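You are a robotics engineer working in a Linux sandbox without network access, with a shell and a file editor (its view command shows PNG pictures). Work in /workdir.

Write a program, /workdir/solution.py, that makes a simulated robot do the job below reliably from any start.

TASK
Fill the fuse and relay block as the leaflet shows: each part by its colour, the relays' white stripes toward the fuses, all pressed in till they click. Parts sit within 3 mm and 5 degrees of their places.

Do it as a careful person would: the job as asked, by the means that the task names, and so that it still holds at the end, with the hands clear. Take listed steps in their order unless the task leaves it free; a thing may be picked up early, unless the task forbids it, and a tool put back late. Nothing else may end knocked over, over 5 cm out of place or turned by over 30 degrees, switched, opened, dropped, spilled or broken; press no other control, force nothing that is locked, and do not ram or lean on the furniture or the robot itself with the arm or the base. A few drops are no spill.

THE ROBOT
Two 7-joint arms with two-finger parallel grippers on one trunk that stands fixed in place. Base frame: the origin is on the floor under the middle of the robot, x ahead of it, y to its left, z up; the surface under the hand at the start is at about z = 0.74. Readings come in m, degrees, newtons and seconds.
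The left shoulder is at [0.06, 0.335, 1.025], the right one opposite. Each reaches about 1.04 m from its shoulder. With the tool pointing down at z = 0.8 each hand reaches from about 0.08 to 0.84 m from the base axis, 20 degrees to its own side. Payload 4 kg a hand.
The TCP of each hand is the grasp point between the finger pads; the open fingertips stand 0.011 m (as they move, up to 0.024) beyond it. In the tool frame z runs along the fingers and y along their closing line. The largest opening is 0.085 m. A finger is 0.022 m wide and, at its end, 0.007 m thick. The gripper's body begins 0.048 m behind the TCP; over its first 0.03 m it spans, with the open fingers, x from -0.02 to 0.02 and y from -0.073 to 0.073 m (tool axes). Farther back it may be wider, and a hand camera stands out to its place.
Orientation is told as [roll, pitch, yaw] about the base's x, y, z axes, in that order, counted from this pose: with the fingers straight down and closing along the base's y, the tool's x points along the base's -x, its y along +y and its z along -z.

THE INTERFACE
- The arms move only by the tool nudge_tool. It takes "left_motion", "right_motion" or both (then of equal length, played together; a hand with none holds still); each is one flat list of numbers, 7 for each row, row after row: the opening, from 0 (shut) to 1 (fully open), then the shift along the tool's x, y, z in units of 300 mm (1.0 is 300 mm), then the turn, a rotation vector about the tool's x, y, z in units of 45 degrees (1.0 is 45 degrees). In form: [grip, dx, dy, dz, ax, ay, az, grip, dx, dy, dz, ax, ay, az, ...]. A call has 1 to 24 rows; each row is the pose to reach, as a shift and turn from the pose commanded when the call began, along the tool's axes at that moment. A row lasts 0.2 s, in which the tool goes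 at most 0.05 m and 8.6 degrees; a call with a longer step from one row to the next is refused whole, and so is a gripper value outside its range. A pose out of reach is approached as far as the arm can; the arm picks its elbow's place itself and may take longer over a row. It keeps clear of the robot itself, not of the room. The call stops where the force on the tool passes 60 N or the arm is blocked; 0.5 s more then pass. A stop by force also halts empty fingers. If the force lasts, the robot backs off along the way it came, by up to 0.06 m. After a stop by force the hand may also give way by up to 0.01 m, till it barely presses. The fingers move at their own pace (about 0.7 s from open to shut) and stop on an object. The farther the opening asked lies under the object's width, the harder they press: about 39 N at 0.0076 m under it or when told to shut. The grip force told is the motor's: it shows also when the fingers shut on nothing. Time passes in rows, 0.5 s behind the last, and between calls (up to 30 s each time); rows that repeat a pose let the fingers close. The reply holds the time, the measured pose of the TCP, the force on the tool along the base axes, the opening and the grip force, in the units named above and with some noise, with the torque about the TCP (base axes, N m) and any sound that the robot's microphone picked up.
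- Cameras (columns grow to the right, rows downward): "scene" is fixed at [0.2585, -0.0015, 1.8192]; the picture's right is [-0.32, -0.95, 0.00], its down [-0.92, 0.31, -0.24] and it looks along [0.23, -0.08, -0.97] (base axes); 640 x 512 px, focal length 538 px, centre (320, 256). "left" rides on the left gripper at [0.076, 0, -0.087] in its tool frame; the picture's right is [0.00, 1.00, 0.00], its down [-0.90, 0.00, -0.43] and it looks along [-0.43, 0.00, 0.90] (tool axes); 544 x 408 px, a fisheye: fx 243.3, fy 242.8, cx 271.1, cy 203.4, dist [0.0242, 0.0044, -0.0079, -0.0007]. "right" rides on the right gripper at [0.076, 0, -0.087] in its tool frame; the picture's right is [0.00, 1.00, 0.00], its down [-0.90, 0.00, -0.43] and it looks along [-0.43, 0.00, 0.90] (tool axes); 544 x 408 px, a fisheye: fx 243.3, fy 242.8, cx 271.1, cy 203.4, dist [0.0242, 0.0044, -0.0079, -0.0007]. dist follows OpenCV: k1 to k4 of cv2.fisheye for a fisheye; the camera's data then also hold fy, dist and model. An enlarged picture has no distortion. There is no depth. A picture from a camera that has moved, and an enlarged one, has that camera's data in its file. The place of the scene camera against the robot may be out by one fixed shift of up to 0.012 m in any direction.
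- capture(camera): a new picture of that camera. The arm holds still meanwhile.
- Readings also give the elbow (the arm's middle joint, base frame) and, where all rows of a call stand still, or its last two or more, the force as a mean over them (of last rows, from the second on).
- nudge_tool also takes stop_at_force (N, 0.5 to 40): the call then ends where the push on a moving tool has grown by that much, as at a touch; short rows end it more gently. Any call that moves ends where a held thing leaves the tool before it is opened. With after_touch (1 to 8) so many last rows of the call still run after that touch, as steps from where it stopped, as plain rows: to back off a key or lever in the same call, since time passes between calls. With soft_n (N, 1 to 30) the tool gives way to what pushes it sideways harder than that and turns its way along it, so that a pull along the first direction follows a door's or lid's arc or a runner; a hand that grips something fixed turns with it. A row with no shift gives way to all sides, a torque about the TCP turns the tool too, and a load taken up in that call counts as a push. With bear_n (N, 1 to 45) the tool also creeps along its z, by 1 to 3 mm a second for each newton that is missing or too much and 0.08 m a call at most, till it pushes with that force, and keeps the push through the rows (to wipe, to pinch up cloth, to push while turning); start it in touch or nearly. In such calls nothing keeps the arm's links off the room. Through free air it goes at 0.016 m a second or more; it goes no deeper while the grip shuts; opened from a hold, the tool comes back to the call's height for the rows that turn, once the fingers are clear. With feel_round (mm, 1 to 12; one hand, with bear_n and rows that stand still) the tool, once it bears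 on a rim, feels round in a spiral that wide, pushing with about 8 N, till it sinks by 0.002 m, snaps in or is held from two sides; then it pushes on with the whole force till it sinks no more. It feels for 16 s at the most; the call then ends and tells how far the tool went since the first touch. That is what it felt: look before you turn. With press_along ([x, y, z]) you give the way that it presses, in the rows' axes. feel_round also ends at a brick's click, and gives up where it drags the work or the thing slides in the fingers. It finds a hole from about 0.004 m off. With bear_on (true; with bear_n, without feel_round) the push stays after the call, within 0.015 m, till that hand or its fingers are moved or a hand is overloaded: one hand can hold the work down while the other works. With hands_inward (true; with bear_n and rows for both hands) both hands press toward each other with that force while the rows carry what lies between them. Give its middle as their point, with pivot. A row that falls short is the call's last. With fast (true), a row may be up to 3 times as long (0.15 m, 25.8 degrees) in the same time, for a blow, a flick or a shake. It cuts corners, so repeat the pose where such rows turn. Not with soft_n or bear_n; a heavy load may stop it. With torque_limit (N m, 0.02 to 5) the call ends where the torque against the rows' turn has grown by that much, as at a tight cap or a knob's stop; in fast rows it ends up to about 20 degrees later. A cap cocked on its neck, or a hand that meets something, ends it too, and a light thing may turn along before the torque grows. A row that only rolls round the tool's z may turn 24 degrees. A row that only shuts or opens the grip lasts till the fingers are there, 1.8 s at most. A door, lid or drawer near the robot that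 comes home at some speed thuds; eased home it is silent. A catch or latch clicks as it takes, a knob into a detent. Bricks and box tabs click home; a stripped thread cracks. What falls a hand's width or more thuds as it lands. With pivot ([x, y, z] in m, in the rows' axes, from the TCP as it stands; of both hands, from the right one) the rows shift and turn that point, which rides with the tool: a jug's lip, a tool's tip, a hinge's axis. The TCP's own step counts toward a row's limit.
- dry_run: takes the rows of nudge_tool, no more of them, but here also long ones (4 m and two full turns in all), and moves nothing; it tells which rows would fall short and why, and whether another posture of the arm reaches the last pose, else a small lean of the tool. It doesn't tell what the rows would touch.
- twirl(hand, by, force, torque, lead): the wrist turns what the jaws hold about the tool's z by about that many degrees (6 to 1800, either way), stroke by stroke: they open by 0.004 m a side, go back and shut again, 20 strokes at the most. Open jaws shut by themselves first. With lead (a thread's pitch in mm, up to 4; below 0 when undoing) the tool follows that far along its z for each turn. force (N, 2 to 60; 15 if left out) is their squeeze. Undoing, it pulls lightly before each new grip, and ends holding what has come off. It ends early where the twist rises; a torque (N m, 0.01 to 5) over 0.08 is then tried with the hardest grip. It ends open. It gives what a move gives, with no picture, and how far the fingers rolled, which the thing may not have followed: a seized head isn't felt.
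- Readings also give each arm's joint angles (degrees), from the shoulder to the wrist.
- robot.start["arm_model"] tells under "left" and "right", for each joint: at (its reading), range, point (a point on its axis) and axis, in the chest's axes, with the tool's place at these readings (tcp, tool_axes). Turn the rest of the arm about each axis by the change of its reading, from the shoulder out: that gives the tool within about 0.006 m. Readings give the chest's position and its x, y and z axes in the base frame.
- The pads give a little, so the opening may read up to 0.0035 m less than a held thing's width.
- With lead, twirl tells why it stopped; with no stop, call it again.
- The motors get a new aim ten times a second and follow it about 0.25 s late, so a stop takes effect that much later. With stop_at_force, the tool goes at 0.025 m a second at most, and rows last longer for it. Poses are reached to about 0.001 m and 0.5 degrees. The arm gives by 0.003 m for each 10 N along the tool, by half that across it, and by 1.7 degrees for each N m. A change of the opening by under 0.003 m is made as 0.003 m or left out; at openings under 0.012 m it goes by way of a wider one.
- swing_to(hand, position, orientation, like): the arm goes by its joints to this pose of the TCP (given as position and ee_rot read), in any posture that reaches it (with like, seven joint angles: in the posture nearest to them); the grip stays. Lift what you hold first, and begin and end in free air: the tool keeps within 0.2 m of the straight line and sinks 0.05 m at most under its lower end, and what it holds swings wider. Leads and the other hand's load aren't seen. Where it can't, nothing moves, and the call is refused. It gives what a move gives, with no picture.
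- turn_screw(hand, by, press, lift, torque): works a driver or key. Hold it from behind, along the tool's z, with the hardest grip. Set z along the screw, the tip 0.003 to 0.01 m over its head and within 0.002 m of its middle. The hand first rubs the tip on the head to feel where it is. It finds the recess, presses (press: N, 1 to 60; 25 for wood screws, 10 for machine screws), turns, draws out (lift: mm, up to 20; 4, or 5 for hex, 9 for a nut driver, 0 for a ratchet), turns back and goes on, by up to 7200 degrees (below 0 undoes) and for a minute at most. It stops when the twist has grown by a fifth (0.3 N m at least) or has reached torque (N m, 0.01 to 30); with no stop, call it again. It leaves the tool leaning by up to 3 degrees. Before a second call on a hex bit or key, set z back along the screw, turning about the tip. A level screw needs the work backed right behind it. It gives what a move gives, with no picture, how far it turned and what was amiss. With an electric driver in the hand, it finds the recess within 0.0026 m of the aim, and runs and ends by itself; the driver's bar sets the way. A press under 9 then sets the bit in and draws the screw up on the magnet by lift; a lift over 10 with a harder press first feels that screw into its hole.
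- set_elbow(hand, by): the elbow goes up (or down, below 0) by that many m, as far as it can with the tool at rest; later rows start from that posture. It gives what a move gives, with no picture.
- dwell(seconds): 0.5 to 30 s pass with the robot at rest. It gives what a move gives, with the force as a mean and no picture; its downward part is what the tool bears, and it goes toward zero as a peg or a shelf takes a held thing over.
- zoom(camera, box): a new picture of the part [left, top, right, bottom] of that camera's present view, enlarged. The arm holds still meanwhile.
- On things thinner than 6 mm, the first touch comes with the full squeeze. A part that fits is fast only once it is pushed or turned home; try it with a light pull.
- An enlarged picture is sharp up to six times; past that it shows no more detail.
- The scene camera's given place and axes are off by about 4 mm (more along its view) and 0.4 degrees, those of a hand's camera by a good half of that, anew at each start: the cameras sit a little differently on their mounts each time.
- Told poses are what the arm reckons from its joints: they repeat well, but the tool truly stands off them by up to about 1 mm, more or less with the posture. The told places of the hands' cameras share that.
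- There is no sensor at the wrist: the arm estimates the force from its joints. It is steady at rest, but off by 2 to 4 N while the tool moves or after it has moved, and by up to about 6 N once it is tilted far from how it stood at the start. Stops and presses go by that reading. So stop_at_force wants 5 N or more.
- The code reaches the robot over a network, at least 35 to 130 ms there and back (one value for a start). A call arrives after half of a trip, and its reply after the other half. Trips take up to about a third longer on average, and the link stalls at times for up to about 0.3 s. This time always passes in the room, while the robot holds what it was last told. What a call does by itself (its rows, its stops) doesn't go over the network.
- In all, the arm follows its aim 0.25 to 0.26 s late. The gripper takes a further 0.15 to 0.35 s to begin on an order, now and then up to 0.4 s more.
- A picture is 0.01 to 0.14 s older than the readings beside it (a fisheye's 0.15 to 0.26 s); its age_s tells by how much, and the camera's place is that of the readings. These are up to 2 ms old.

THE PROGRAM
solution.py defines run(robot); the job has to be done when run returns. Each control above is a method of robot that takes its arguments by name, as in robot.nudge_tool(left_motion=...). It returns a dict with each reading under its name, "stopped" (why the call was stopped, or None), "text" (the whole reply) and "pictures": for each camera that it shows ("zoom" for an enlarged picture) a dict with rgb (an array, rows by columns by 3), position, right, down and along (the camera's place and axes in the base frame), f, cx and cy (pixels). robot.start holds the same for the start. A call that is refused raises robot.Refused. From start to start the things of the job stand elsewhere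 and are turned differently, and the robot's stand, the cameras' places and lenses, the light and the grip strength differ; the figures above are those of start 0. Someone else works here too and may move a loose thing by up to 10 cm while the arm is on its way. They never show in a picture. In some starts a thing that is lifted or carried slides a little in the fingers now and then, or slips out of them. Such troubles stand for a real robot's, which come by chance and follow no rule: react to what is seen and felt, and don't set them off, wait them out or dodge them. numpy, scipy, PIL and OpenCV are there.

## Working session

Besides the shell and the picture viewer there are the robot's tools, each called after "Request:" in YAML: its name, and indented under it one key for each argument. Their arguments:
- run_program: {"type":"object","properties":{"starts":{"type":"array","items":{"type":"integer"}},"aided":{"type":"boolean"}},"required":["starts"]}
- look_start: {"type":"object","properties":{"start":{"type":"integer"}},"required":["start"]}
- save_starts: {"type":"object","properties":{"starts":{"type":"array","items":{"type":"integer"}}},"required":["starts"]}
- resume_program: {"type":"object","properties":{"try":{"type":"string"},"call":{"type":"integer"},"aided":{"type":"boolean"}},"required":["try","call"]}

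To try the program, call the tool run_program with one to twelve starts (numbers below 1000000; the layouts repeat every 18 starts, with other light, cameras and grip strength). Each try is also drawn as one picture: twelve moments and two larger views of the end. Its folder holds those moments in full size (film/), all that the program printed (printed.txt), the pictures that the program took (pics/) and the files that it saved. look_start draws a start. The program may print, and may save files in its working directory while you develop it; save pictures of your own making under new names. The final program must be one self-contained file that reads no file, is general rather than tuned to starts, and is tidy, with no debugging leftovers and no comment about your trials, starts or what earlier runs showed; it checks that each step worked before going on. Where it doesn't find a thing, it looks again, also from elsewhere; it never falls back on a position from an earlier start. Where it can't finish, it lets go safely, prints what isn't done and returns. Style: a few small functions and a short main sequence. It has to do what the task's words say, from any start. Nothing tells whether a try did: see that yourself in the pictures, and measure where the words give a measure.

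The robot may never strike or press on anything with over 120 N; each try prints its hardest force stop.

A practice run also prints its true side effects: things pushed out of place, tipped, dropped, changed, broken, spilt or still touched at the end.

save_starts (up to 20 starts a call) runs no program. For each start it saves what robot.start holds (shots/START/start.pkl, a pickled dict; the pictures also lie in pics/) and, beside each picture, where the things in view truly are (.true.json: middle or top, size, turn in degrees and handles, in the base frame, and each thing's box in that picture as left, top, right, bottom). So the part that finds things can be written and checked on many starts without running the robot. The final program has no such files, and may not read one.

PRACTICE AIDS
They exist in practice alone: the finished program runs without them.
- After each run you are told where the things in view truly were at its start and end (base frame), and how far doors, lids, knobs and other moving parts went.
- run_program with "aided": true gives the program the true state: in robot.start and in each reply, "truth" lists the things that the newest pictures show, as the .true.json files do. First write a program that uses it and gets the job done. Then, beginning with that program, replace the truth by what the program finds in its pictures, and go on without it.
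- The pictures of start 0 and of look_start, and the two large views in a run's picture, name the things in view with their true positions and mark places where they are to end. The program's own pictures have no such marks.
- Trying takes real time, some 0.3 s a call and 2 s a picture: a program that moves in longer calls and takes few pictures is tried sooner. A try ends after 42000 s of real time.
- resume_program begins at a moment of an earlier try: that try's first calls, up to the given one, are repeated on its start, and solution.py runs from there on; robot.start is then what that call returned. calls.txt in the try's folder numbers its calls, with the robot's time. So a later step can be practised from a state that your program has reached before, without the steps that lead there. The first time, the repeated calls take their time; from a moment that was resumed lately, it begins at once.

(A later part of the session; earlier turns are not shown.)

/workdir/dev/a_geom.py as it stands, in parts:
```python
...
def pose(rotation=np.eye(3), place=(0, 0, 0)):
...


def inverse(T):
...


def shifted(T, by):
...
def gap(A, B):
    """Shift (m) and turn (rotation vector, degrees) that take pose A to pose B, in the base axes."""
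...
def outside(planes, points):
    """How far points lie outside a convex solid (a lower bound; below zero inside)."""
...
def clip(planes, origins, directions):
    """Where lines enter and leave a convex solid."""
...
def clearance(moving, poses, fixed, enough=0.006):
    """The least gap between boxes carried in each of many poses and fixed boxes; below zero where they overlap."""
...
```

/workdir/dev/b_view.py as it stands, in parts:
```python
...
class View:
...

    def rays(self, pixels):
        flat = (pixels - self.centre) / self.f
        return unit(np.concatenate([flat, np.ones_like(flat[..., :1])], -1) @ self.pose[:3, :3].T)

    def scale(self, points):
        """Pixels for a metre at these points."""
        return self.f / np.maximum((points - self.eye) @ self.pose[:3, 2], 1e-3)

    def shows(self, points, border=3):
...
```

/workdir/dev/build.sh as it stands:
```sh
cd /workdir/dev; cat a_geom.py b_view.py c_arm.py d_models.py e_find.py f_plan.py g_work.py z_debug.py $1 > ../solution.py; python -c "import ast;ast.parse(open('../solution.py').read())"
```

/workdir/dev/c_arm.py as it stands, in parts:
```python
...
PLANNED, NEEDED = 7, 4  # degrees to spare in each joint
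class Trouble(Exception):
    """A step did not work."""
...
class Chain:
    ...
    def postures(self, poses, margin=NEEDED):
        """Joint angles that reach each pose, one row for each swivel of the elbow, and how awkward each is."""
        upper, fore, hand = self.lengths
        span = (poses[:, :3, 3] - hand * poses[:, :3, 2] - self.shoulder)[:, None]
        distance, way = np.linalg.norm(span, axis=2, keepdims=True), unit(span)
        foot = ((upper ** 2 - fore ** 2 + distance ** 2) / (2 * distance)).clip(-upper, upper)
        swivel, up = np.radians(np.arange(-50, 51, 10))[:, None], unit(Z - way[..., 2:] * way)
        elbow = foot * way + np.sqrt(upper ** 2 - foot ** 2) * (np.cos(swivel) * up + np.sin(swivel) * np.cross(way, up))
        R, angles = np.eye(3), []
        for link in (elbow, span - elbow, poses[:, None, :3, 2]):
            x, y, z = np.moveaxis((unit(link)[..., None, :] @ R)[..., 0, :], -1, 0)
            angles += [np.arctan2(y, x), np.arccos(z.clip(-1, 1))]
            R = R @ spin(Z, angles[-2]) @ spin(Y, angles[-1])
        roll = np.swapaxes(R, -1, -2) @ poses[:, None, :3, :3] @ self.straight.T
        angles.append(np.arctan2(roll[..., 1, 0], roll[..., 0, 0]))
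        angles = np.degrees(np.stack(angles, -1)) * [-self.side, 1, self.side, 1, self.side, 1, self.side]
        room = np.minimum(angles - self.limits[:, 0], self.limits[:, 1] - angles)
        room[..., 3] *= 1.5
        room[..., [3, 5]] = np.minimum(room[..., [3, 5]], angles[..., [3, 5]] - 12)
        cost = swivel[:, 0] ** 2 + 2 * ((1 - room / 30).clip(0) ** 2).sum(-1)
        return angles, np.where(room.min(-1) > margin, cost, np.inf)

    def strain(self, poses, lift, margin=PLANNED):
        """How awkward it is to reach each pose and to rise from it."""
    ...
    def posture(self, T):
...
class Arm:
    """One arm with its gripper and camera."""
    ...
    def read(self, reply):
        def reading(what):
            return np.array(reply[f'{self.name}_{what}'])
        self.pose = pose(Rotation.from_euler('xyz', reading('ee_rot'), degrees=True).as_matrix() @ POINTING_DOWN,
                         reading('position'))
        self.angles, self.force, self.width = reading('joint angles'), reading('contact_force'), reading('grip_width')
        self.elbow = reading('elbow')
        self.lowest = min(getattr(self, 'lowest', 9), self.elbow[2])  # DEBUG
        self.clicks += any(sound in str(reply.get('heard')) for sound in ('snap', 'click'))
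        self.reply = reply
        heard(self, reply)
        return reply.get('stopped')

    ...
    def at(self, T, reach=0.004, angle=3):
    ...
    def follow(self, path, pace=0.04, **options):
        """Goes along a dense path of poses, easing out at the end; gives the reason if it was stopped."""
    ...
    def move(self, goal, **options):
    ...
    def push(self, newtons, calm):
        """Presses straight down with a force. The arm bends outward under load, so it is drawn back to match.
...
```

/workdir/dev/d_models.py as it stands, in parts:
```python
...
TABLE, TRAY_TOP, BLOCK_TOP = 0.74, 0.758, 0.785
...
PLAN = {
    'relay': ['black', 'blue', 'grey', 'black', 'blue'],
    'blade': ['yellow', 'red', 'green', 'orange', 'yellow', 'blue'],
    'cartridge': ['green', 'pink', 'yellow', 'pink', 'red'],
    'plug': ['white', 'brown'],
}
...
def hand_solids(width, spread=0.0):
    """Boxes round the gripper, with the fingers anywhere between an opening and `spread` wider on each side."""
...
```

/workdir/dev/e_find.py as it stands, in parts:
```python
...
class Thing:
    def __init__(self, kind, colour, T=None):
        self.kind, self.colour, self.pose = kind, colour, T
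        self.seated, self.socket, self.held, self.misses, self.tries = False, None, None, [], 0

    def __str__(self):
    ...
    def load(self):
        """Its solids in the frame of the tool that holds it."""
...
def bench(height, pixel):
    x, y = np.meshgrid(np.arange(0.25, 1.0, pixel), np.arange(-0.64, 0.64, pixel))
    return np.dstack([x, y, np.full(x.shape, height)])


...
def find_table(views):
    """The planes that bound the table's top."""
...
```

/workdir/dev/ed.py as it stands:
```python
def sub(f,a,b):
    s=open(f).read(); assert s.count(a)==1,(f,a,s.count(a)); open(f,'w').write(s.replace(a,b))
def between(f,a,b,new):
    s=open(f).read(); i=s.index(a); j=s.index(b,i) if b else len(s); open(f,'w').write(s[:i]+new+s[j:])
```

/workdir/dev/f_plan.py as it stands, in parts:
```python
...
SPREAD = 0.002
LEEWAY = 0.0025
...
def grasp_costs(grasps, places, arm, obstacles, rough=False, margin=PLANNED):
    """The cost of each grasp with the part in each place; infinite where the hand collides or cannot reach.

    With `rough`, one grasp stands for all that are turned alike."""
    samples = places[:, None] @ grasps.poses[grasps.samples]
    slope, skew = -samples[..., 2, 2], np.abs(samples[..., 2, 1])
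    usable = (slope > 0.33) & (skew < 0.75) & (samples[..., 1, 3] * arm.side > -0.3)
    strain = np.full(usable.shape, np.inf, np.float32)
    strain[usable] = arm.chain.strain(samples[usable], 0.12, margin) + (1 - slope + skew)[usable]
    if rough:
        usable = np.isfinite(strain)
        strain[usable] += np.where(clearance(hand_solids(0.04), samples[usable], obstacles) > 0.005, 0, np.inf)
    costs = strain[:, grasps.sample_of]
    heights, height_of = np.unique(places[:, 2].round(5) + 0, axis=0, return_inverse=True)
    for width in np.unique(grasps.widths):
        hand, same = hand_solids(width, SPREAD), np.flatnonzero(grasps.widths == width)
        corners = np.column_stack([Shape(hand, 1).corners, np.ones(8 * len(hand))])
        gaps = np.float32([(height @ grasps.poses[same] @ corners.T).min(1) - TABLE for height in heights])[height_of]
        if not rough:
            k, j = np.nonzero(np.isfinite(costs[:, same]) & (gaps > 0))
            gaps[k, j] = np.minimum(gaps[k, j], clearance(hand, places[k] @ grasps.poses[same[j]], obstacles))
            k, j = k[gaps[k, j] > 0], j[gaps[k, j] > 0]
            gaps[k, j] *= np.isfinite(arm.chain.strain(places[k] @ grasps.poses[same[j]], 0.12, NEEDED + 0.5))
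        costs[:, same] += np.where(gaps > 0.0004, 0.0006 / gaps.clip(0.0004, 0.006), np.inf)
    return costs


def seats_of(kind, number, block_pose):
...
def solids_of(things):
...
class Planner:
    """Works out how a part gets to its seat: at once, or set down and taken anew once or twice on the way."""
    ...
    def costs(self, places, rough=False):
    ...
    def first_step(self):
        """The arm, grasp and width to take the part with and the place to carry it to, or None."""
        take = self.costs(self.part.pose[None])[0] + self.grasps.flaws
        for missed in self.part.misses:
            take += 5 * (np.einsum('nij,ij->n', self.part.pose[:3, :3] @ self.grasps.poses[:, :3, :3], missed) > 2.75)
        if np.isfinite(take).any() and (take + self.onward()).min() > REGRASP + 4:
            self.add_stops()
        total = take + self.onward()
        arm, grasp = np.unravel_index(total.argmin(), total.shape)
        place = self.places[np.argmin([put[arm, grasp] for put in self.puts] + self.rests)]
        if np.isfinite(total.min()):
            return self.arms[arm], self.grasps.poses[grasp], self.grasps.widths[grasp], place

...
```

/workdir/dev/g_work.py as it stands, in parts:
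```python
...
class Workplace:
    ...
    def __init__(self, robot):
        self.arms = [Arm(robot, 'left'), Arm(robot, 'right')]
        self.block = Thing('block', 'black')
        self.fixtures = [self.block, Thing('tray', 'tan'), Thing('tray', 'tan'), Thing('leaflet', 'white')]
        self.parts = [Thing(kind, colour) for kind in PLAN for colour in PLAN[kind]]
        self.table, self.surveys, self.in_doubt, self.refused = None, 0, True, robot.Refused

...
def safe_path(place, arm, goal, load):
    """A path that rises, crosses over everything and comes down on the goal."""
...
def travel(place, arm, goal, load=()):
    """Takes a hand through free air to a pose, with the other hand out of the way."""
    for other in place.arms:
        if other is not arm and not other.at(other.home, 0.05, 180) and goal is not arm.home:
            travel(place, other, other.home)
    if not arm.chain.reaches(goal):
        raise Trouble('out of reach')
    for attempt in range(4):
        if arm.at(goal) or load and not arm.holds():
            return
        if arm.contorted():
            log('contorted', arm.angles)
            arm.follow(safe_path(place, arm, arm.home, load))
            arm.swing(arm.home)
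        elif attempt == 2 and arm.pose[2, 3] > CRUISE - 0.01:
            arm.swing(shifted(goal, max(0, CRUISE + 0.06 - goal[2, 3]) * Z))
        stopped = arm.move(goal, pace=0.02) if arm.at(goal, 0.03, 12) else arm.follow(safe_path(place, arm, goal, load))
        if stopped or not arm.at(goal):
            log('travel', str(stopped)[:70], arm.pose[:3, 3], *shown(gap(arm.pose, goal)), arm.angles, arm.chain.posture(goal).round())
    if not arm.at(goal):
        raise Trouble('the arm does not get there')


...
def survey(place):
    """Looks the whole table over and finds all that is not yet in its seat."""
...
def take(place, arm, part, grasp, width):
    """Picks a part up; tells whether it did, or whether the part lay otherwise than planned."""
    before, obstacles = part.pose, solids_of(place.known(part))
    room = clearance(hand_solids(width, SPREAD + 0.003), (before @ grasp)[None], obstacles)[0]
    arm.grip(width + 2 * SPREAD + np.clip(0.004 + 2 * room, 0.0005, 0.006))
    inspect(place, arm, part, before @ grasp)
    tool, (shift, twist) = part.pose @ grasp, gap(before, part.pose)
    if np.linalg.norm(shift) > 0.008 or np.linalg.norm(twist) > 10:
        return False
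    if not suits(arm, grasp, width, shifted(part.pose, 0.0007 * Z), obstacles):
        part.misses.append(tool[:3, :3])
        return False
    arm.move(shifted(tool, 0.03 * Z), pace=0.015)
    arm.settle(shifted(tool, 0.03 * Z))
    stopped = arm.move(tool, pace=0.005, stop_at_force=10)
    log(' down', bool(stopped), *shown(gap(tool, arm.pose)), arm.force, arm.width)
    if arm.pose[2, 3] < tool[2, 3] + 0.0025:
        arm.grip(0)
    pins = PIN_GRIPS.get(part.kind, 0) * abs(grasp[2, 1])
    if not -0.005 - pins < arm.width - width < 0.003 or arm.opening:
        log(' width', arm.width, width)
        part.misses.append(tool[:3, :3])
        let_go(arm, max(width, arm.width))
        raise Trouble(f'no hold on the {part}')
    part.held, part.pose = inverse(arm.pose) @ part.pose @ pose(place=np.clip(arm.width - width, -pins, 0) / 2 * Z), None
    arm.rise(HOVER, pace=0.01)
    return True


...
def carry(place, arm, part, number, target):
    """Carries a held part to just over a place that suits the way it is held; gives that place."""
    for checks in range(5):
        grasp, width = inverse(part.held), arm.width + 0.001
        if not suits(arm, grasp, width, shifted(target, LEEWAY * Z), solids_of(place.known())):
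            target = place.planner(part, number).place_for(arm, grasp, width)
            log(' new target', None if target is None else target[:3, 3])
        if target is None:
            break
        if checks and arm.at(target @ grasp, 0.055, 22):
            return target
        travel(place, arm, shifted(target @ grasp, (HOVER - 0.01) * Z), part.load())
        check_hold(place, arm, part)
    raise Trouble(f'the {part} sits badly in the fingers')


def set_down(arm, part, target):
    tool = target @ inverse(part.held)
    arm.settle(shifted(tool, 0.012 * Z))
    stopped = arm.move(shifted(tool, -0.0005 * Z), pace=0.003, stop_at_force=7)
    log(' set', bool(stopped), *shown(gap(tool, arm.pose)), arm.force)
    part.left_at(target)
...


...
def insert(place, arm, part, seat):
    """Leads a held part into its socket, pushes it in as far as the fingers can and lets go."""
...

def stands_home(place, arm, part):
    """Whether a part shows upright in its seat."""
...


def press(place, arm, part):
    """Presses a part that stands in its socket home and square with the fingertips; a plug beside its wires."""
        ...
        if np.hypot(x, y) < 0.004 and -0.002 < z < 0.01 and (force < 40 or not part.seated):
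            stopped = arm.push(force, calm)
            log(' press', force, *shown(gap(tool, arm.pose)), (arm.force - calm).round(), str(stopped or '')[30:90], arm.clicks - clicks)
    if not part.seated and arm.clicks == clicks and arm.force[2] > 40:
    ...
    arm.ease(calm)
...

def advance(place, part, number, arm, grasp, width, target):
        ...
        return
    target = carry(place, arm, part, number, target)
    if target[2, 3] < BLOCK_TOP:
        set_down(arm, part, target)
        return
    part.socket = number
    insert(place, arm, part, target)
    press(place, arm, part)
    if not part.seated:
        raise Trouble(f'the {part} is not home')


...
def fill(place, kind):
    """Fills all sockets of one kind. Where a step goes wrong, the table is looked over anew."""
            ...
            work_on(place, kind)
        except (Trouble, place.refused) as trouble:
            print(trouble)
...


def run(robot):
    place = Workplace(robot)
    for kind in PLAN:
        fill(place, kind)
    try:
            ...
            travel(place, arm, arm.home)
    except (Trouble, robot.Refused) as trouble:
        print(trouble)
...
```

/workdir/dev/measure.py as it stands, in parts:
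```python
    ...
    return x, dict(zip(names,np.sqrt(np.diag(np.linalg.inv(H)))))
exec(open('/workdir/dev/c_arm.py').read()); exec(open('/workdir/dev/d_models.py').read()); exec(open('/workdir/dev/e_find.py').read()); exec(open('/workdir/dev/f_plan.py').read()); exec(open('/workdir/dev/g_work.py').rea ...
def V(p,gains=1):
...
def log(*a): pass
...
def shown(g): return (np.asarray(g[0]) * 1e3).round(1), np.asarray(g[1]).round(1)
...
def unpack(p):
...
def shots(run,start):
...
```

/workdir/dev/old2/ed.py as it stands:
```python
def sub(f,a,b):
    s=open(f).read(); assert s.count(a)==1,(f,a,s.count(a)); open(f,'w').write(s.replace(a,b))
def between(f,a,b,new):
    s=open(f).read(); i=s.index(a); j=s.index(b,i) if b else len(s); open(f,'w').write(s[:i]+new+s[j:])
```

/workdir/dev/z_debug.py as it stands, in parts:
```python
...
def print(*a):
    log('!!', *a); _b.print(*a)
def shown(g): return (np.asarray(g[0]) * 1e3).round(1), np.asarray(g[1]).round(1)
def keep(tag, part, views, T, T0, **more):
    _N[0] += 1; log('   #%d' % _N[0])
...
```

```bash
cd /workdir/dev; python - <<'EOF'
from ed import *
sub('c_arm.py',"""        cost = swivel[:, 0] ** 2 + 2 * ((1 - room / 30).clip(0) ** 2).sum(-1)
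""","""        stretch = ((30 - angles[..., 3]) / 14).clip(0)
        cost = swivel[:, 0] ** 2 + 2 * ((1 - room / 30).clip(0) ** 2).sum(-1) + 4 * stretch ** 2
""")
sub('f_plan.py',"""            gaps[k, j] *= np.isfinite(arm.chain.strain(places[k] @ grasps.poses[same[j]], 0.12, NEEDED + 0.5))
""","""            exact = arm.chain.strain(places[k] @ grasps.poses[same[j]], 0.12, NEEDED + 0.5)
            costs[k, same[j]] = np.maximum(costs[k, same[j]], exact)
""")
sub('f_plan.py',"""        for missed in self.part.misses:
""","""        for missed in self.part.misses + [(self.part.pose @ grasp)[:3, :3] for grasp in self.part.detours[1:]]:
""")
sub('e_find.py',"""        self.seated, self.socket, self.held, self.misses, self.tries = False, None, None, [], 0
""","""        self.seated, self.socket, self.held = False, None, None
        self.tries, self.misses = 0, []  # where it lies now: tries to take it, and the tool's axes in those that failed
        self.detours = []  # grasps with which it did not get to where it was to go
""")
sub('g_work.py',"""    target = carry(place, arm, part, number, target)
    if target[2, 3] < BLOCK_TOP:
        set_down(arm, part, target)
        return
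    part.socket = number
    insert(place, arm, part, target)
    press(place, arm, part)
    if not part.seated:
        raise Trouble(f'the {part} is not home')
""","""    part.detours.append(grasp)
    reached = carry(place, arm, part, number, target)
    if reached[2, 3] < BLOCK_TOP:
        set_down(arm, part, reached)
        if reached is target:
            part.detours.pop()
        return
    part.socket = number
    insert(place, arm, part, reached)
    press(place, arm, part)
    if not part.seated:
        raise Trouble(f'the {part} is not home')
""")
EOF
cat t20.py | head -40; python - <<'EOF'
import pickle,numpy as np
d=pickle.load(open('/workdir/runs/024_start367/survey1.pkl','rb')); print(d['table'].round(2)[[np.argmin(d['table'][:,0])]], len(d['table']))
EOF
```

```text
# synthetic placements: how often is there no way?
from measure import *
import sys,time
F=pickle.load(open('fixed2.pkl','rb')); rng=np.random.default_rng(int(sys.argv[1])); N=int(sys.argv[2])
pool={k:[] for k in PLAN}; L=[]
for k in range(18):
    fx=[Thing(*t) for t in F[k][0]]; parts=[Thing(*t[:3]) for t in pickle.load(open(f'parts/parts{k}.pkl','rb'))]; L.append((fx,parts))
    for p in parts:
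        if level_under(p.pose[None,:3,3],fx)[0]==TABLE and np.abs(p.pose[2,:3]).max()>0.995: pool[p.kind].append((p.pose,fx[0].pose[:3,3]))
class R: pass
def arms_of(k):
    r=R(); r.start=pickle.load(open(f'/workdir/shots/{k}/start.pkl','rb')); return [Arm(r,'left'),Arm(r,'right')]
out=[];tot=0
while len(out)<N:
    k=rng.integers(18); fx,parts=L[k]; kind=rng.choice(['relay']*42+['blade']*61+['cartridge']*64+['plug']*36)
    T,b=pool[kind][rng.integers(len(pool[kind]))]
    T=pose(turn(Z,rng.uniform(0,360))@T[:3,:3],T[:3,3]-b+fx[0].pose[:3,3]+[*rng.normal(0,0.025,2),0])
    if outside(F[k][1],T[:3,3])>-0.03 or level_under(T[None,:3,3],fx)[0]>TABLE: continue
    others=[p for p in parts if list(PLAN).index(p.kind)>list(PLAN).index(kind)]
    g=clearance(BODIES[kind],T[None],solids_of(fx),0.05)[0]
    if g<0 or others and clearance(BODIES[kind],T[None],solids_of(others),0.05)[0]<0.01: continue
    tot+=1
    if g>0.02 and rng.random()>0.1: continue
    p=Thing(kind,'x',T); t0=time.time()
    pl=Planner(p,seats_of(kind,rng.integers(len(PLAN[kind])),fx[0].pose),arms_of(k),fx+others,F[k][1])
    res='take' if np.isfinite(pl.costs(T[None])).any() else 'drag' if pl.drag() else 'NONE'
    out.append((k,kind,T,res,g)); 
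    if res=='NONE': print(k,kind,T[:3,3],(T[:3,3]-fx[0].pose[:3,3]),T[2,:3].round(1),round(g*1e3),flush=True)
import collections; print(tot,collections.Counter((o[1],o[3],o[4]>0.02) for o in out))
pickle.dump(out,open(f'/tmp/syn{sys.argv[1]}.pkl','wb'))
[[-1.    0.    0.   -0.27]] 6
```

```bash
cd /workdir/dev; cat > t27.py <<'EOF'
from measure import *
import time
class R: pass
def arms_of(k):
    r=R(); r.start=pickle.load(open(f'/workdir/shots/{k}/start.pkl','rb')); return [Arm(r,'left'),Arm(r,'right')]
d=pickle.load(open('/workdir/runs/024_start367/survey1.pkl','rb')); th=[Thing(*t[:3]) for t in d['things']]; arms=arms_of(7)
S=shots(24,367)
def show(p,n,others):
    t0=time.time(); pl=Planner(p,seats_of(p.kind,n,th[0].pose),arms,others,d['table']); st=pl.first_step()
    if not st: print(p,n,'NONE'); return
    a,g,w,t=st; print(p,n,a.name,'xyz'[np.abs(g[:3,1]).argmax()],[round(np.degrees(np.arccos(-(T@g)[2,2]))) for T in (p.pose,t)],t[:3,3],'elbow',[a.chain.posture(shifted(T@g,h*Z))[3].round() for T in (p.pose,t) for h in (0,)],round(time.time()-t0,1)); return g
p=Thing('relay','blue',S[23]['T'])
for i in range(4): p.detours.append(show(p,4,th[:4]+th[9:]))
for i,p in enumerate(th[4:]):
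    n=[q for q in th[4:] if q.kind==p.kind].index(p)
    show(p,n,[q for q in th if q is not p]); p.pose=seats_of(p.kind,n,th[0].pose)[0]
EOF
python t27.py | sed 's/np.float64//g'
```

```text
blue relay 4 right y [7, 8] [ 0.691 -0.048  0.799] elbow [(91.0), (52.0)] 1.6
blue relay 4 right y [7, 8] [ 0.691 -0.048  0.799] elbow [(91.0), (52.0)] 0.5
blue relay 4 right y [7, 8] [ 0.691 -0.048  0.799] elbow [(91.0), (52.0)] 0.5
blue relay 4 right x [8, 8] [ 0.691 -0.048  0.799] elbow [(91.0), (43.0)] 0.5
black relay 0 left x [30, 60] [ 0.41  -0.15   0.764] elbow [(40.0), (83.0)] 2.2
blue relay 1 left x [45, 45] [ 0.41  -0.15   0.764] elbow [(120.0), (85.0)] 2.2
grey relay 2 left x [15, 15] [0.691 0.044 0.799] elbow [(89.0), (49.0)] 0.5
black relay 3 left x [15, 15] [ 0.691 -0.002  0.799] elbow [(90.0), (43.0)] 0.4
blue relay 4 left x [45, 45] [0.41  0.    0.764] elbow [(43.0), (122.0)] 2.2
yellow blade 0 right y [23, 23] [0.634 0.139 0.796] elbow [(104.0), (54.0)] 1.5
red blade 1 right y [16, 15] [0.634 0.101 0.796] elbow [(85.0), (52.0)] 0.6
green blade 2 right x [18, 15] [0.41  0.15  0.745] elbow [(43.0), (60.0)] 1.2
orange blade 3 right x [1, 0] [0.41  0.15  0.745] elbow [(106.0), (71.0)] 1.2
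yellow blade 4 right y [1, 0] [ 0.635 -0.013  0.796] elbow [(58.0), (51.0)] 0.6
blue blade 5 right y [0, 0] [ 0.635 -0.051  0.796] elbow [(73.0), (57.0)] 0.6
green cartridge 0 right x [38, 53] [0.58  0.136 0.789] elbow [(140.0), (81.0)] 1.7
pink cartridge 1 right z [8, 8] [0.41  0.15  0.748] elbow [(89.0), (80.0)] 2.7
yellow cartridge 2 left y [52, 38] [0.581 0.044 0.789] elbow [(109.0), (110.0)] 0.8
pink cartridge 3 left x [0, 0] [ 0.581 -0.002  0.789] elbow [(82.0), (64.0)] 0.9
red cartridge 4 right y [60, 30] [ 0.581 -0.048  0.789] elbow [(84.0), (105.0)] 0.7
white plug 0 left x [60, 30] [ 0.675 -0.099  0.798] elbow [(93.0), (48.0)] 1.3
brown plug 1 left x [0, 0] [ 0.41 -0.15  0.75] elbow [(52.0), (71.0)] 1.1
```

```bash
cd /workdir/dev; cat > t28.py <<'EOF'
exec(open('t27.py').read().split("p=Thing('relay'")[0])
a=arms[1]; print(a.chain.limits.T)
seat=seats_of('relay',4,th[0].pose)[0]
for i in range(4): th[4+i].pose=seats_of('relay',i,th[0].pose)[0]
obs=solids_of(th[:8]+th[9:])
p=Thing('relay','blue',S[23]['T']); g0=show(p,4,th[:8]+th[9:])
for g in [g0]+[inverse(S[n]['T'])@S[n]['tool'] for n in (24,27,29,31)]:
    T=shifted(seat,LEEWAY*Z)@g
    print(a.chain.strain(T[None],0.12,7),a.chain.strain(T[None],0.12,4.5),clearance(hand_solids(0.029,SPREAD),T[None],obs)*1e3,a.chain.posture(T).round(),g[:3,3]*1e3,[round(1e3*clearance([s],T[None],obs)[0],1) for s in hand_solids(0.029,SPREAD)])
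EOF
python t28.py | sed 's/np.float64//g'
```

```text
[[-175. -126. -175.    2. -175. -117. -175.]
 [ 175.  126.  175.  145.  175.  117.  175.]]
blue relay 4 right y [7, 8] [ 0.691 -0.048  0.799] elbow [(91.0), (52.0)] 1.7
[0.004] [0.004] [1.] [ 26.  60.   0.  52.   4.  62. -27.] [-1.17   0.    12.412] [(3.8), (3.8), (1.0), (6.0), (6.0), (6.0), (6.0), (6.0), (6.0), (6.0), (6.0), (6.0)]
[0.006] [0.006] [-0.095] [ 27.  60.  -0.  52.   5.  62. -28.] [-1.199  0.974 11.857] [(2.6), (3.5), (-0.1), (6.0), (6.0), (6.0), (6.0), (6.0), (6.0), (6.0), (6.0), (6.0)]
[0.004] [0.004] [-0.066] [ 26.  60.  -0.  52.   4.  61. -28.] [ 0.127  1.041 12.518] [(3.8), (3.8), (-0.1), (6.0), (6.0), (6.0), (6.0), (6.0), (6.0), (6.0), (6.0), (6.0)]
[0.013] [0.013] [0.047] [ 26.  60.  -0.  51.   4.  62. -28.] [-0.862  0.945 12.495] [(3.8), (3.9), (0.0), (6.0), (6.0), (6.0), (6.0), (6.0), (6.0), (6.0), (6.0), (6.0)]
[0.038] [0.038] [-0.409] [ 26.  61.   0.  50.   4.  64. -28.] [-0.88   1.427 13.203] [(4.2), (4.9), (-0.4), (6.0), (6.0), (6.0), (6.0), (6.0), (6.0), (6.0), (6.0), (6.0)]
```

```bash
cd /workdir/dev; python - <<'EOF'
from ed import *
sub('g_work.py',"grasp, width = inverse(part.held), arm.width + 0.001","grasp, width = inverse(part.held), arm.width - LEEWAY")
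EOF
grep -h "new target" ../runs/024*/log.txt | sort | uniq -c | sort -rn | head -20; for s in 217 237 360 362 366 367 368 371 373 376; do grep -h "^calibrated" ../runs/024_start$s/log.txt | cut -c1-120; grep "^ held" ../runs/024_start$s/log.txt | awk '{print $2}' | sort -n | head -4 | xargs; done
```

```text
     34  new target [0.41  0.    0.764]
      1  new target None
calibrated 5 [  2.859   0.249 -10.512] [-0.027  0.162 -0.04 ] [585.26  144.259 784.985] 0.14 0.08
calibrated 10 [-1.244  1.68  -4.846] [-0.055 -0.047 -0.012] [585.397 143.912 784.985] -0.1 0.15
0.61 0.62 0.67 0.72
calibrated 5 [3.494 0.506 1.159] [-0.199 -0.109  0.154] [585.057  93.966 785.002] 0.03 0.07
calibrated 10 [2.931 0.208 2.909] [-0.087  0.169 -0.123] [585.807  93.815 785.002] 0.08 0.13
0.68 0.71 0.73 0.73
calibrated 9 [-0.212  0.883  3.058] [ 0.179 -0.097  0.264] [585.225 -56.085 785.019] -0.03 0.09
calibrated 5 [ 1.168 -0.776 -2.098] [ 0.113 -0.044  0.03 ] [585.244 -55.836 785.019] -0.08 0.08
0.63 0.66 0.68 0.7
calibrated 5 [1.494 2.194 0.362] [-0.066 -0.148 -0.121] [584.863  94.182 784.996] -0.1 0.08
calibrated 10 [-2.626 -0.114  0.26 ] [-0.048  0.331 -0.049] [584.009  94.394 784.996] -0.1 0.17
0.67 0.68 0.69 0.7
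calibrated 10 [ 1.106 -1.423 -1.414] [-0.201 -0.384  0.039] [584.178 -55.424 784.997] -0.02 0.2
calibrated 6 [-0.243 -1.41  -3.846] [-0.138 -0.148  0.411] [584.513 -55.033 784.997] -0.22 0.12
0.63 0.69 0.71 0.73
calibrated 8 [ 3.8   -0.543  4.323] [ 0.106 -0.215 -0.085] [633.713  44.518 785.021] 0.32 0.2
calibrated 9 [ 1.75  -0.481  2.855] [ 0.109 -0.009  0.054] [635.479  43.713 785.021] -0.03 0.15
0.58 0.59 0.61 0.68
calibrated 9 [ 0.579 -0.739 -0.876] [-0.122  0.188 -0.052] [584.823 -56.37  784.996] 0.02 0.08
calibrated 5 [ 1.184 -1.9   -4.345] [ 0.074 -0.152  0.474] [584.816 -55.794 784.996] -0.07 0.09
0.7 0.73 0.75 0.75
calibrated 5 [ 2.151 -0.649 -2.932] [-0.144  0.379 -0.446] [633.819  94.86  785.014] 0.44 0.07
calibrated 11 [-0.845 -0.628  1.35 ] [ 0.05  -0.046 -0.206] [634.624  93.614 785.014] -0.02 0.12
0.69 0.74 0.74 0.75
calibrated 10 [ 2.857 -0.471 -3.279] [ 0.06  -0.128  0.202] [585.937 -56.541 784.98 ] -0.03 0.16
calibrated 5 [ 2.361 -2.443  1.042] [-0.517 -0.298  0.417] [584.718 -56.205 784.98 ] -0.37 0.05
0.54 0.71 0.71 0.73
calibrated 7 [ 1.247  0.141 -1.996] [-0.156 -0.072 -0.04 ] [584.95   43.405 784.989] -0.11 0.14
calibrated 8 [ 0.204 -2.228 -5.136] [-0.011 -0.115  0.188] [585.292  43.992 784.989] -0.2 0.16
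0.42 0.62 0.73 0.73
```

```bash
cd /workdir/dev; cat > strip.py <<'EOF'
"""writes final.py: the dev files without debug statements"""
import ast,re
src=''.join(open(f).read() for f in 'a_geom.py b_view.py c_arm.py d_models.py e_find.py f_plan.py g_work.py'.split())
lines=src.split('\n'); drop=set(); DEBUG={'log','keep','dump','heard','stands_home'}
def is_dbg(n): return isinstance(n,ast.Expr) and isinstance(n.value,ast.Call) and getattr(n.value.func,'id','') in DEBUG
for n in ast.walk(ast.parse(src)):
    if is_dbg(n) or isinstance(n,ast.If) and not n.orelse and all(map(is_dbg,n.body)): drop|=set(range(n.lineno-1,n.end_lineno))
    if isinstance(n,ast.FunctionDef) and n.name=='stands_home': drop|=set(range(n.lineno-1,n.end_lineno+2))
    if isinstance(n,ast.FunctionDef) and n.name=='state': drop|=set(range(n.lineno-2,n.end_lineno))
out='\n'.join(l for i,l in enumerate(lines) if i not in drop and '# DEBUG' not in l)
out=re.sub(r'\b_stopped = ','',out).rstrip('\n')+'\n'
tree=ast.parse(out); open('final.py','w').write(out)
import builtins,symtable
top=symtable.symtable(out,'f','exec'); G={s.get_name() for s in top.get_symbols() if s.is_assigned() or s.is_imported() or s.is_namespace()}
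used={n.id for n in ast.walk(tree) if isinstance(n,ast.Name) and isinstance(n.ctx,ast.Load)}
def walk(t):
    for s in t.get_symbols():
        if s.is_global() and s.is_referenced() and s.get_name() not in G and not hasattr(builtins,s.get_name()): print('undefined',s.get_name(),t.get_name())
    for c in t.get_children(): walk(c)
walk(top); print('unused globals',G-used)
for f in ast.walk(tree):
    if isinstance(f,ast.FunctionDef):
        N=[n for n in ast.walk(f) if isinstance(n,ast.Name)]; u=({n.id for n in N if isinstance(n.ctx,ast.Store)}|{a.arg for a in f.args.args})-{n.id for n in N if isinstance(n.ctx,ast.Load)}-{'_','self'}
        if u: print('unused in',f.name,u)
A=[n for n in ast.walk(tree) if isinstance(n,ast.Attribute)]; L={n.attr for n in A if isinstance(n.ctx,ast.Load)}
print('unused attrs',({n.attr for n in A if isinstance(n.ctx,ast.Store)}|{m.name for c in tree.body if isinstance(c,ast.ClassDef) for m in c.body if isinstance(m,ast.FunctionDef) and m.name[0]!='_'})-L)
print(out.count('\n'),'lines; longest',max(map(len,out.split('\n'))),'; long functions',sorted((f.end_lineno-f.lineno+1,f.name) for f in ast.walk(tree) if isinstance(f,ast.FunctionDef))[-8:])
EOF
python - <<'EOF'
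from ed import *
sub('g_work.py',"    stopped = arm.move(tool, pace=0.005, stop_at_force=10)\n    log(' down', bool(stopped)","    _stopped = arm.move(tool, pace=0.005, stop_at_force=10)\n    log(' down', bool(_stopped)")
sub('g_work.py',"    stopped = arm.move(shifted(tool, -0.0005 * Z), pace=0.003, stop_at_force=7)\n    log(' set', bool(stopped)","    _stopped = arm.move(shifted(tool, -0.0005 * Z), pace=0.003, stop_at_force=7)\n    log(' set', bool(_stopped)")
sub('g_work.py',"            stopped = arm.push(force, calm)","            _stopped = arm.push(force, calm)")
sub('g_work.py',"str(stopped or '')[30:90]","str(_stopped or '')[30:90]")
sub('c_arm.py',"        self.elbow = reading('elbow')\n","        self.elbow = reading('elbow')  # DEBUG\n")
EOF
python strip.py; cat > t29.py <<'EOF'
from measure import *
import glob
m=0
for f in sorted(glob.glob('/workdir/runs/02[34]*/survey[123].pkl')):
    d=pickle.load(open(f,'rb')); g=bench(TABLE+0.014,0.003)
    n=max(unpack(p).shows(g).sum() for p in d['views']); m=max(m,n); print(n,end=' ')
EOF
python t29.py
```

```text
unused globals set()
unused in travel {'stopped'}
unused attrs {'reply', 'rays'}
1614 lines; longest 135 ; long functions [(21, 'find_parts'), (22, 'find_fixture'), (22, 'postures'), (24, 'calibrate'), (25, 'take'), (26, 'grasp_costs'), (27, 'press'), (29, 'insert')]
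23719 25164 24129 23609 24932 24135 24999 24472 24049 25054 23557 23534 24820 23306 24684 23917 23908 23444 24428 23949 24300 23271 23553 24629 24296 23693 24770 23907 24879 23403 23671 23496 24102 23900 24929 24506 
```

```bash
cd /workdir/dev; cat ../runs/0{17,18,19,20,23,24}*/log.txt | grep -o "stopped in row.*" | sed 's/row [0-9]*//; s/(left hand)//; s/(right hand)//; s/\[.*//; s/[0-9]\+/N/g' | cut -c1-90 | sort | uniq -c | sort -rn | head; cat ../runs/0{19,20,23,24}*/log.txt | grep -E "^(!!|contorted|travel fell)" | sed -E 's/(black|blue|grey|yellow|red|green|orange|pink|white|brown) //' | cut -c1-60| sort | uniq -c | sort -rn | head -40; tail -3 ../runs/024_start376/calls.txt | cut -c1-300; ls ../runs/024_start376/ ../runs/024_start376/film
```

```text
     10 stopped in  : the held thing left the tool; the comma 
      7 stopped in  : the held thing left the tool; the comman 
      5 stopped in  : the held thing left the tool; the comm 
      2 stopped in  : the arm was blocked; the commanded pose  
      1 stopped in  : the arm was blocked (hand on N.N
     38 travel fell behind [0.178 0.38  1.009] [ 232.1 -680.1 -193.7
     20 !! it found no way there; nothing moved
     19 !! injected drop of the cartridge
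     17 !! the cartridge is gone
     12 !! injected drop of the blade
     11 !! the hand is not where it should be
     11 !! the blade does not find its socket
     10 !! a relay is not found
      8 !! no way to take a plug
      7 !! the relay slipped out
      6 !! the plug is gone
      6 !! the cartridge slipped out
      6 !! injected drop of the relay
      6 !! injected drop of the plug
      5 !! the blade slipped out
      4 !! out of reach
      4 !! no hold on the cartridge
      4 !! a plug is not found
      4 !! a blade is not found
      4 !! Not done: the plug in socket 2 of its row.
      4 !! Not done: the plug in socket 1 of its row.
      3 !! the cartridge is not home
      3 !! the blade sits badly in the fingers
      3 !! no hold on the relay
      3 !! no hold on the blade
      3 !! Not done: the relay in socket 5 of its row.
      2 !! the blade is gone
      2 !! Not done: the relay in socket 4 of its row.
      2 !! Not done: the relay in socket 3 of its row.
      2 !! Not done: the relay in socket 2 of its row.
      2 !! Not done: the cartridge in socket 5 of its row.
      2 !! Not done: the cartridge in socket 4 of its row.
      2 !! Not done: the cartridge in socket 3 of its row.
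      2 !! Not done: the cartridge in socket 2 of its row.
      2 !! Not done: the blade in socket 2 of its row.
      1 travel fell behind [0.178 0.38  1.009] [ 232.1  -29.9 -193.7
      1 travel fell behind [0.074 0.442 1.037] [ 336.2  -91.9 -221.7
      1 contorted [136.4 -42.3  80.4  84.   42.8 100.8 130.7]
      1 contorted [133.1 -44.4  78.5  89.1  44.   98.7 129.3]
      1 contorted [122.8 -49.1  80.2  96.6  48.3  93.  135.8]
1248 1987.7 s zoom
1249 1991.4 s nudge_tool
1250 1994.7 s nudge_tool
../runs/024_start376/:
calls.txt
film
film.png
log.txt
pics
printed.txt
shots.pkl
solution.py
survey1.pkl
survey2.pkl
survey3.pkl
survey4.pkl

../runs/024_start376/film:
00_0s.png
01_44s.png
02_157s.png
03_224s.png
04_312s.png
05_481s.png
06_664s.png
07_1038s.png
08_1236s.png
09_1444s.png
10_1795s.png
11_1995s.png
```

```bash
cd /workdir/dev; python - <<'EOF'
from ed import *
sub('g_work.py',"""        stopped = arm.move(goal, pace=0.02) if arm.at(goal, 0.03, 12) else arm.follow(safe_path(place, arm, goal, load))
        if stopped or not arm.at(goal):
            log('travel', str(stopped)[:70], arm.pose[:3, 3], *shown(gap(arm.pose, goal)), arm.angles, arm.chain.posture(goal).round())
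""","""        stopped = arm.move(goal, pace=0.02) if arm.at(goal, 0.03, 12) else arm.follow(safe_path(place, arm, goal, load))
        if stopped or not arm.at(goal):
            log('travel', str(stopped)[:70], arm.pose[:3, 3], *shown(gap(arm.pose, goal)), arm.angles, arm.chain.posture(goal).round())
        if 'force' in str(stopped):
            raise Trouble('the hand met something on its way')
""")
sub('c_arm.py',"        self.reply = reply\n","        self.reply = reply  # DEBUG\n")
between('b_view.py',"    def rays(self, pixels):","    def scale(","")
EOF
python strip.py; grep -rh -o "stopped[^\"]\{0,160\}" ../runs/0{0,1}*/printed.txt ../runs/023*/log.txt 2>/dev/null | sed 's/[0-9]\+/N/g' | cut -c1-170 | sort | uniq -c | sort -rn | head -8; python -c "
from PIL import Image; print(Image.open('/workdir/runs/024_start376/film.png').size, Image.open('/workdir/runs/024_start376/film/11_1995s.png').size)"; ls ../runs/024_start376/pics | tail -4
```

```text
unused globals set()
unused attrs set()
1611 lines; longest 135 ; long functions [(21, 'find_parts'), (22, 'find_fixture'), (22, 'postures'), (24, 'calibrate'), (25, 'take'), (26, 'grasp_costs'), (27, 'press'), (29, 'insert')]
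     20 stopped', 'text', 'N.N times; it has an f, cx and cy of its own', 'pictures']
      1 stopped': None, 'text': 'every row is in reach', 'every row is in reach': '', 'truth': [{'name': 'black cube relay', 'centre': [N.N, N.N, N.N], 'size': [N.N, N
      1 stopped': 
      1 stopped', 'text', 'time', 'left_position', 'left_ee_rot', 'left_contact_force', 'left_torque', 'left_grip_width', 'left_finger_force', 'left_joint angles', 'left_elbow
      1 stopped in row N (right hand): the held thing left the tool; the comm [ N.N -N.N  N.N  ] [-N.  N.N -N.N] [ N.N  -N.N -N.N] [ N.N  N.N  N.N  N.N  N.N
      1 stopped in row N (right hand): the force on the tool changed by as much as was asked; the commanded pose now lies on the row's line, as far along as the tool got
      1 stopped in row N (right hand)': 
      1 stopped in row N (left hand): the held thing left the tool; the comma [ N.N -N.N  N.N] [  N.N  -N.N -N.N] [-N.N -N.   N.N] [ N.N  N.   -N.N  N.N   N.N  N.N
(1280, 1000) (640, 400)
988_zoom.json
988_zoom.png
990_zoom.json
990_zoom.png
```

View /workdir/runs/024_start376/film.png

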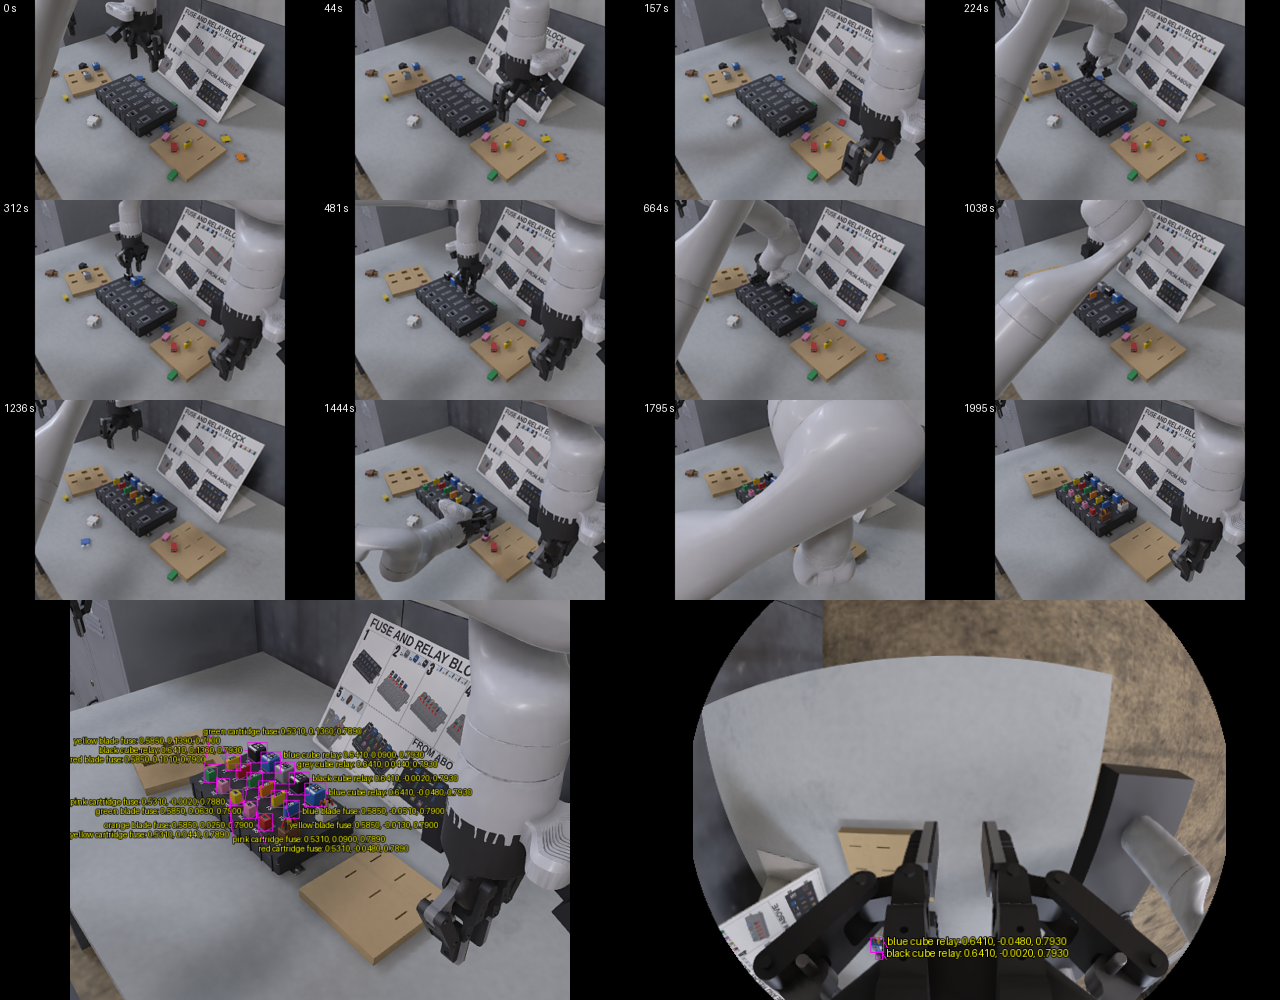

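```bash
cd /workdir/dev; python - <<'EOF'
from ed import *
sub('e_find.py',"np.arange(-0.64, 0.64, pixel)","np.arange(-0.72, 0.72, pixel)")
sub('g_work.py',"self.table, self.surveys, self.in_doubt, self.refused = None, 0, True, robot.Refused","self.table, self.surveys, self.in_doubt = None, 0, True\n        self.mishaps = Trouble, robot.Refused, ValueError")
sub('g_work.py',"except (Trouble, place.refused) as trouble","except place.mishaps as trouble")
sub('g_work.py',"except (Trouble, robot.Refused) as trouble","except place.mishaps as trouble")
sub('g_work.py',"    for kind in PLAN:\n        fill(place, kind)","    for kind in 2 * list(PLAN):\n        fill(place, kind)")
sub('z_debug.py',"    log('!!', *a); _b.print(*a)","    log('!!', *a); _b.print(*a)\n    if isinstance(a[0], ValueError):\n        import traceback; log(traceback.format_exc())")
EOF
cat > t29.py <<'EOF'
from measure import *
import glob
for f in sorted(glob.glob('/workdir/runs/02[34]*/survey1.pkl')):
    d=pickle.load(open(f,'rb')); vs=[unpack(p) for p in d['views']]; t=find_table(vs); g=bench(TABLE,0.004); p=g[outside(t,g)<0]
    print(f.split('start')[1][:3],p.min(0)[:2].round(2),p.max(0)[:2].round(2),max(v.shows(bench(TABLE+0.014,0.003)).sum() for v in vs),end=' | ')
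EOF
python t29.py
```

```text
102 [ 0.25 -0.72] [0.99 0.65] 23823 | 14/ [ 0.28 -0.72] [0.99 0.71] 24107 | 15/ [ 0.25 -0.72] [0.99 0.71] 23587 | 217 [ 0.25 -0.72] [0.99 0.71] 24151 | 220 [ 0.27 -0.72] [0.99 0.67] 24070 | 221 [ 0.25 -0.61] [0.99 0.65] 23642 | 225 [ 0.28 -0.61] [0.99 0.65] 23528 | 226 [ 0.25 -0.72] [0.99 0.56] 23306 | 233 [ 0.25 -0.58] [0.99 0.71] 23922 | 237 [ 0.25 -0.67] [0.99 0.71] 23450 | 217 [ 0.25 -0.72] [0.99 0.71] 24217 | 237 [ 0.25 -0.67] [0.99 0.71] 23248 | 360 [ 0.25 -0.72] [0.99 0.56] 23482 | 362 [ 0.25 -0.72] [0.99 0.71] 23707 | 366 [ 0.25 -0.72] [0.99 0.56] 23874 | 367 [ 0.28 -0.61] [0.99 0.71] 23394 | 368 [ 0.25 -0.72] [0.99 0.56] 23673 | 371 [ 0.28 -0.72] [0.99 0.71] 23473 | 373 [ 0.25 -0.72] [0.99 0.56] 24102 | 376 [ 0.25 -0.72] [0.99 0.65] 23960 | 
```

```bash
cd /workdir/dev; python strip.py; bash build.sh; rm -rf ../runs/024_*/pics
```

```text
unused globals set()
unused attrs set()
1612 lines; longest 135 ; long functions [(21, 'find_parts'), (22, 'find_fixture'), (22, 'postures'), (24, 'calibrate'), (25, 'take'), (26, 'grasp_costs'), (27, 'press'), (29, 'insert')]
```

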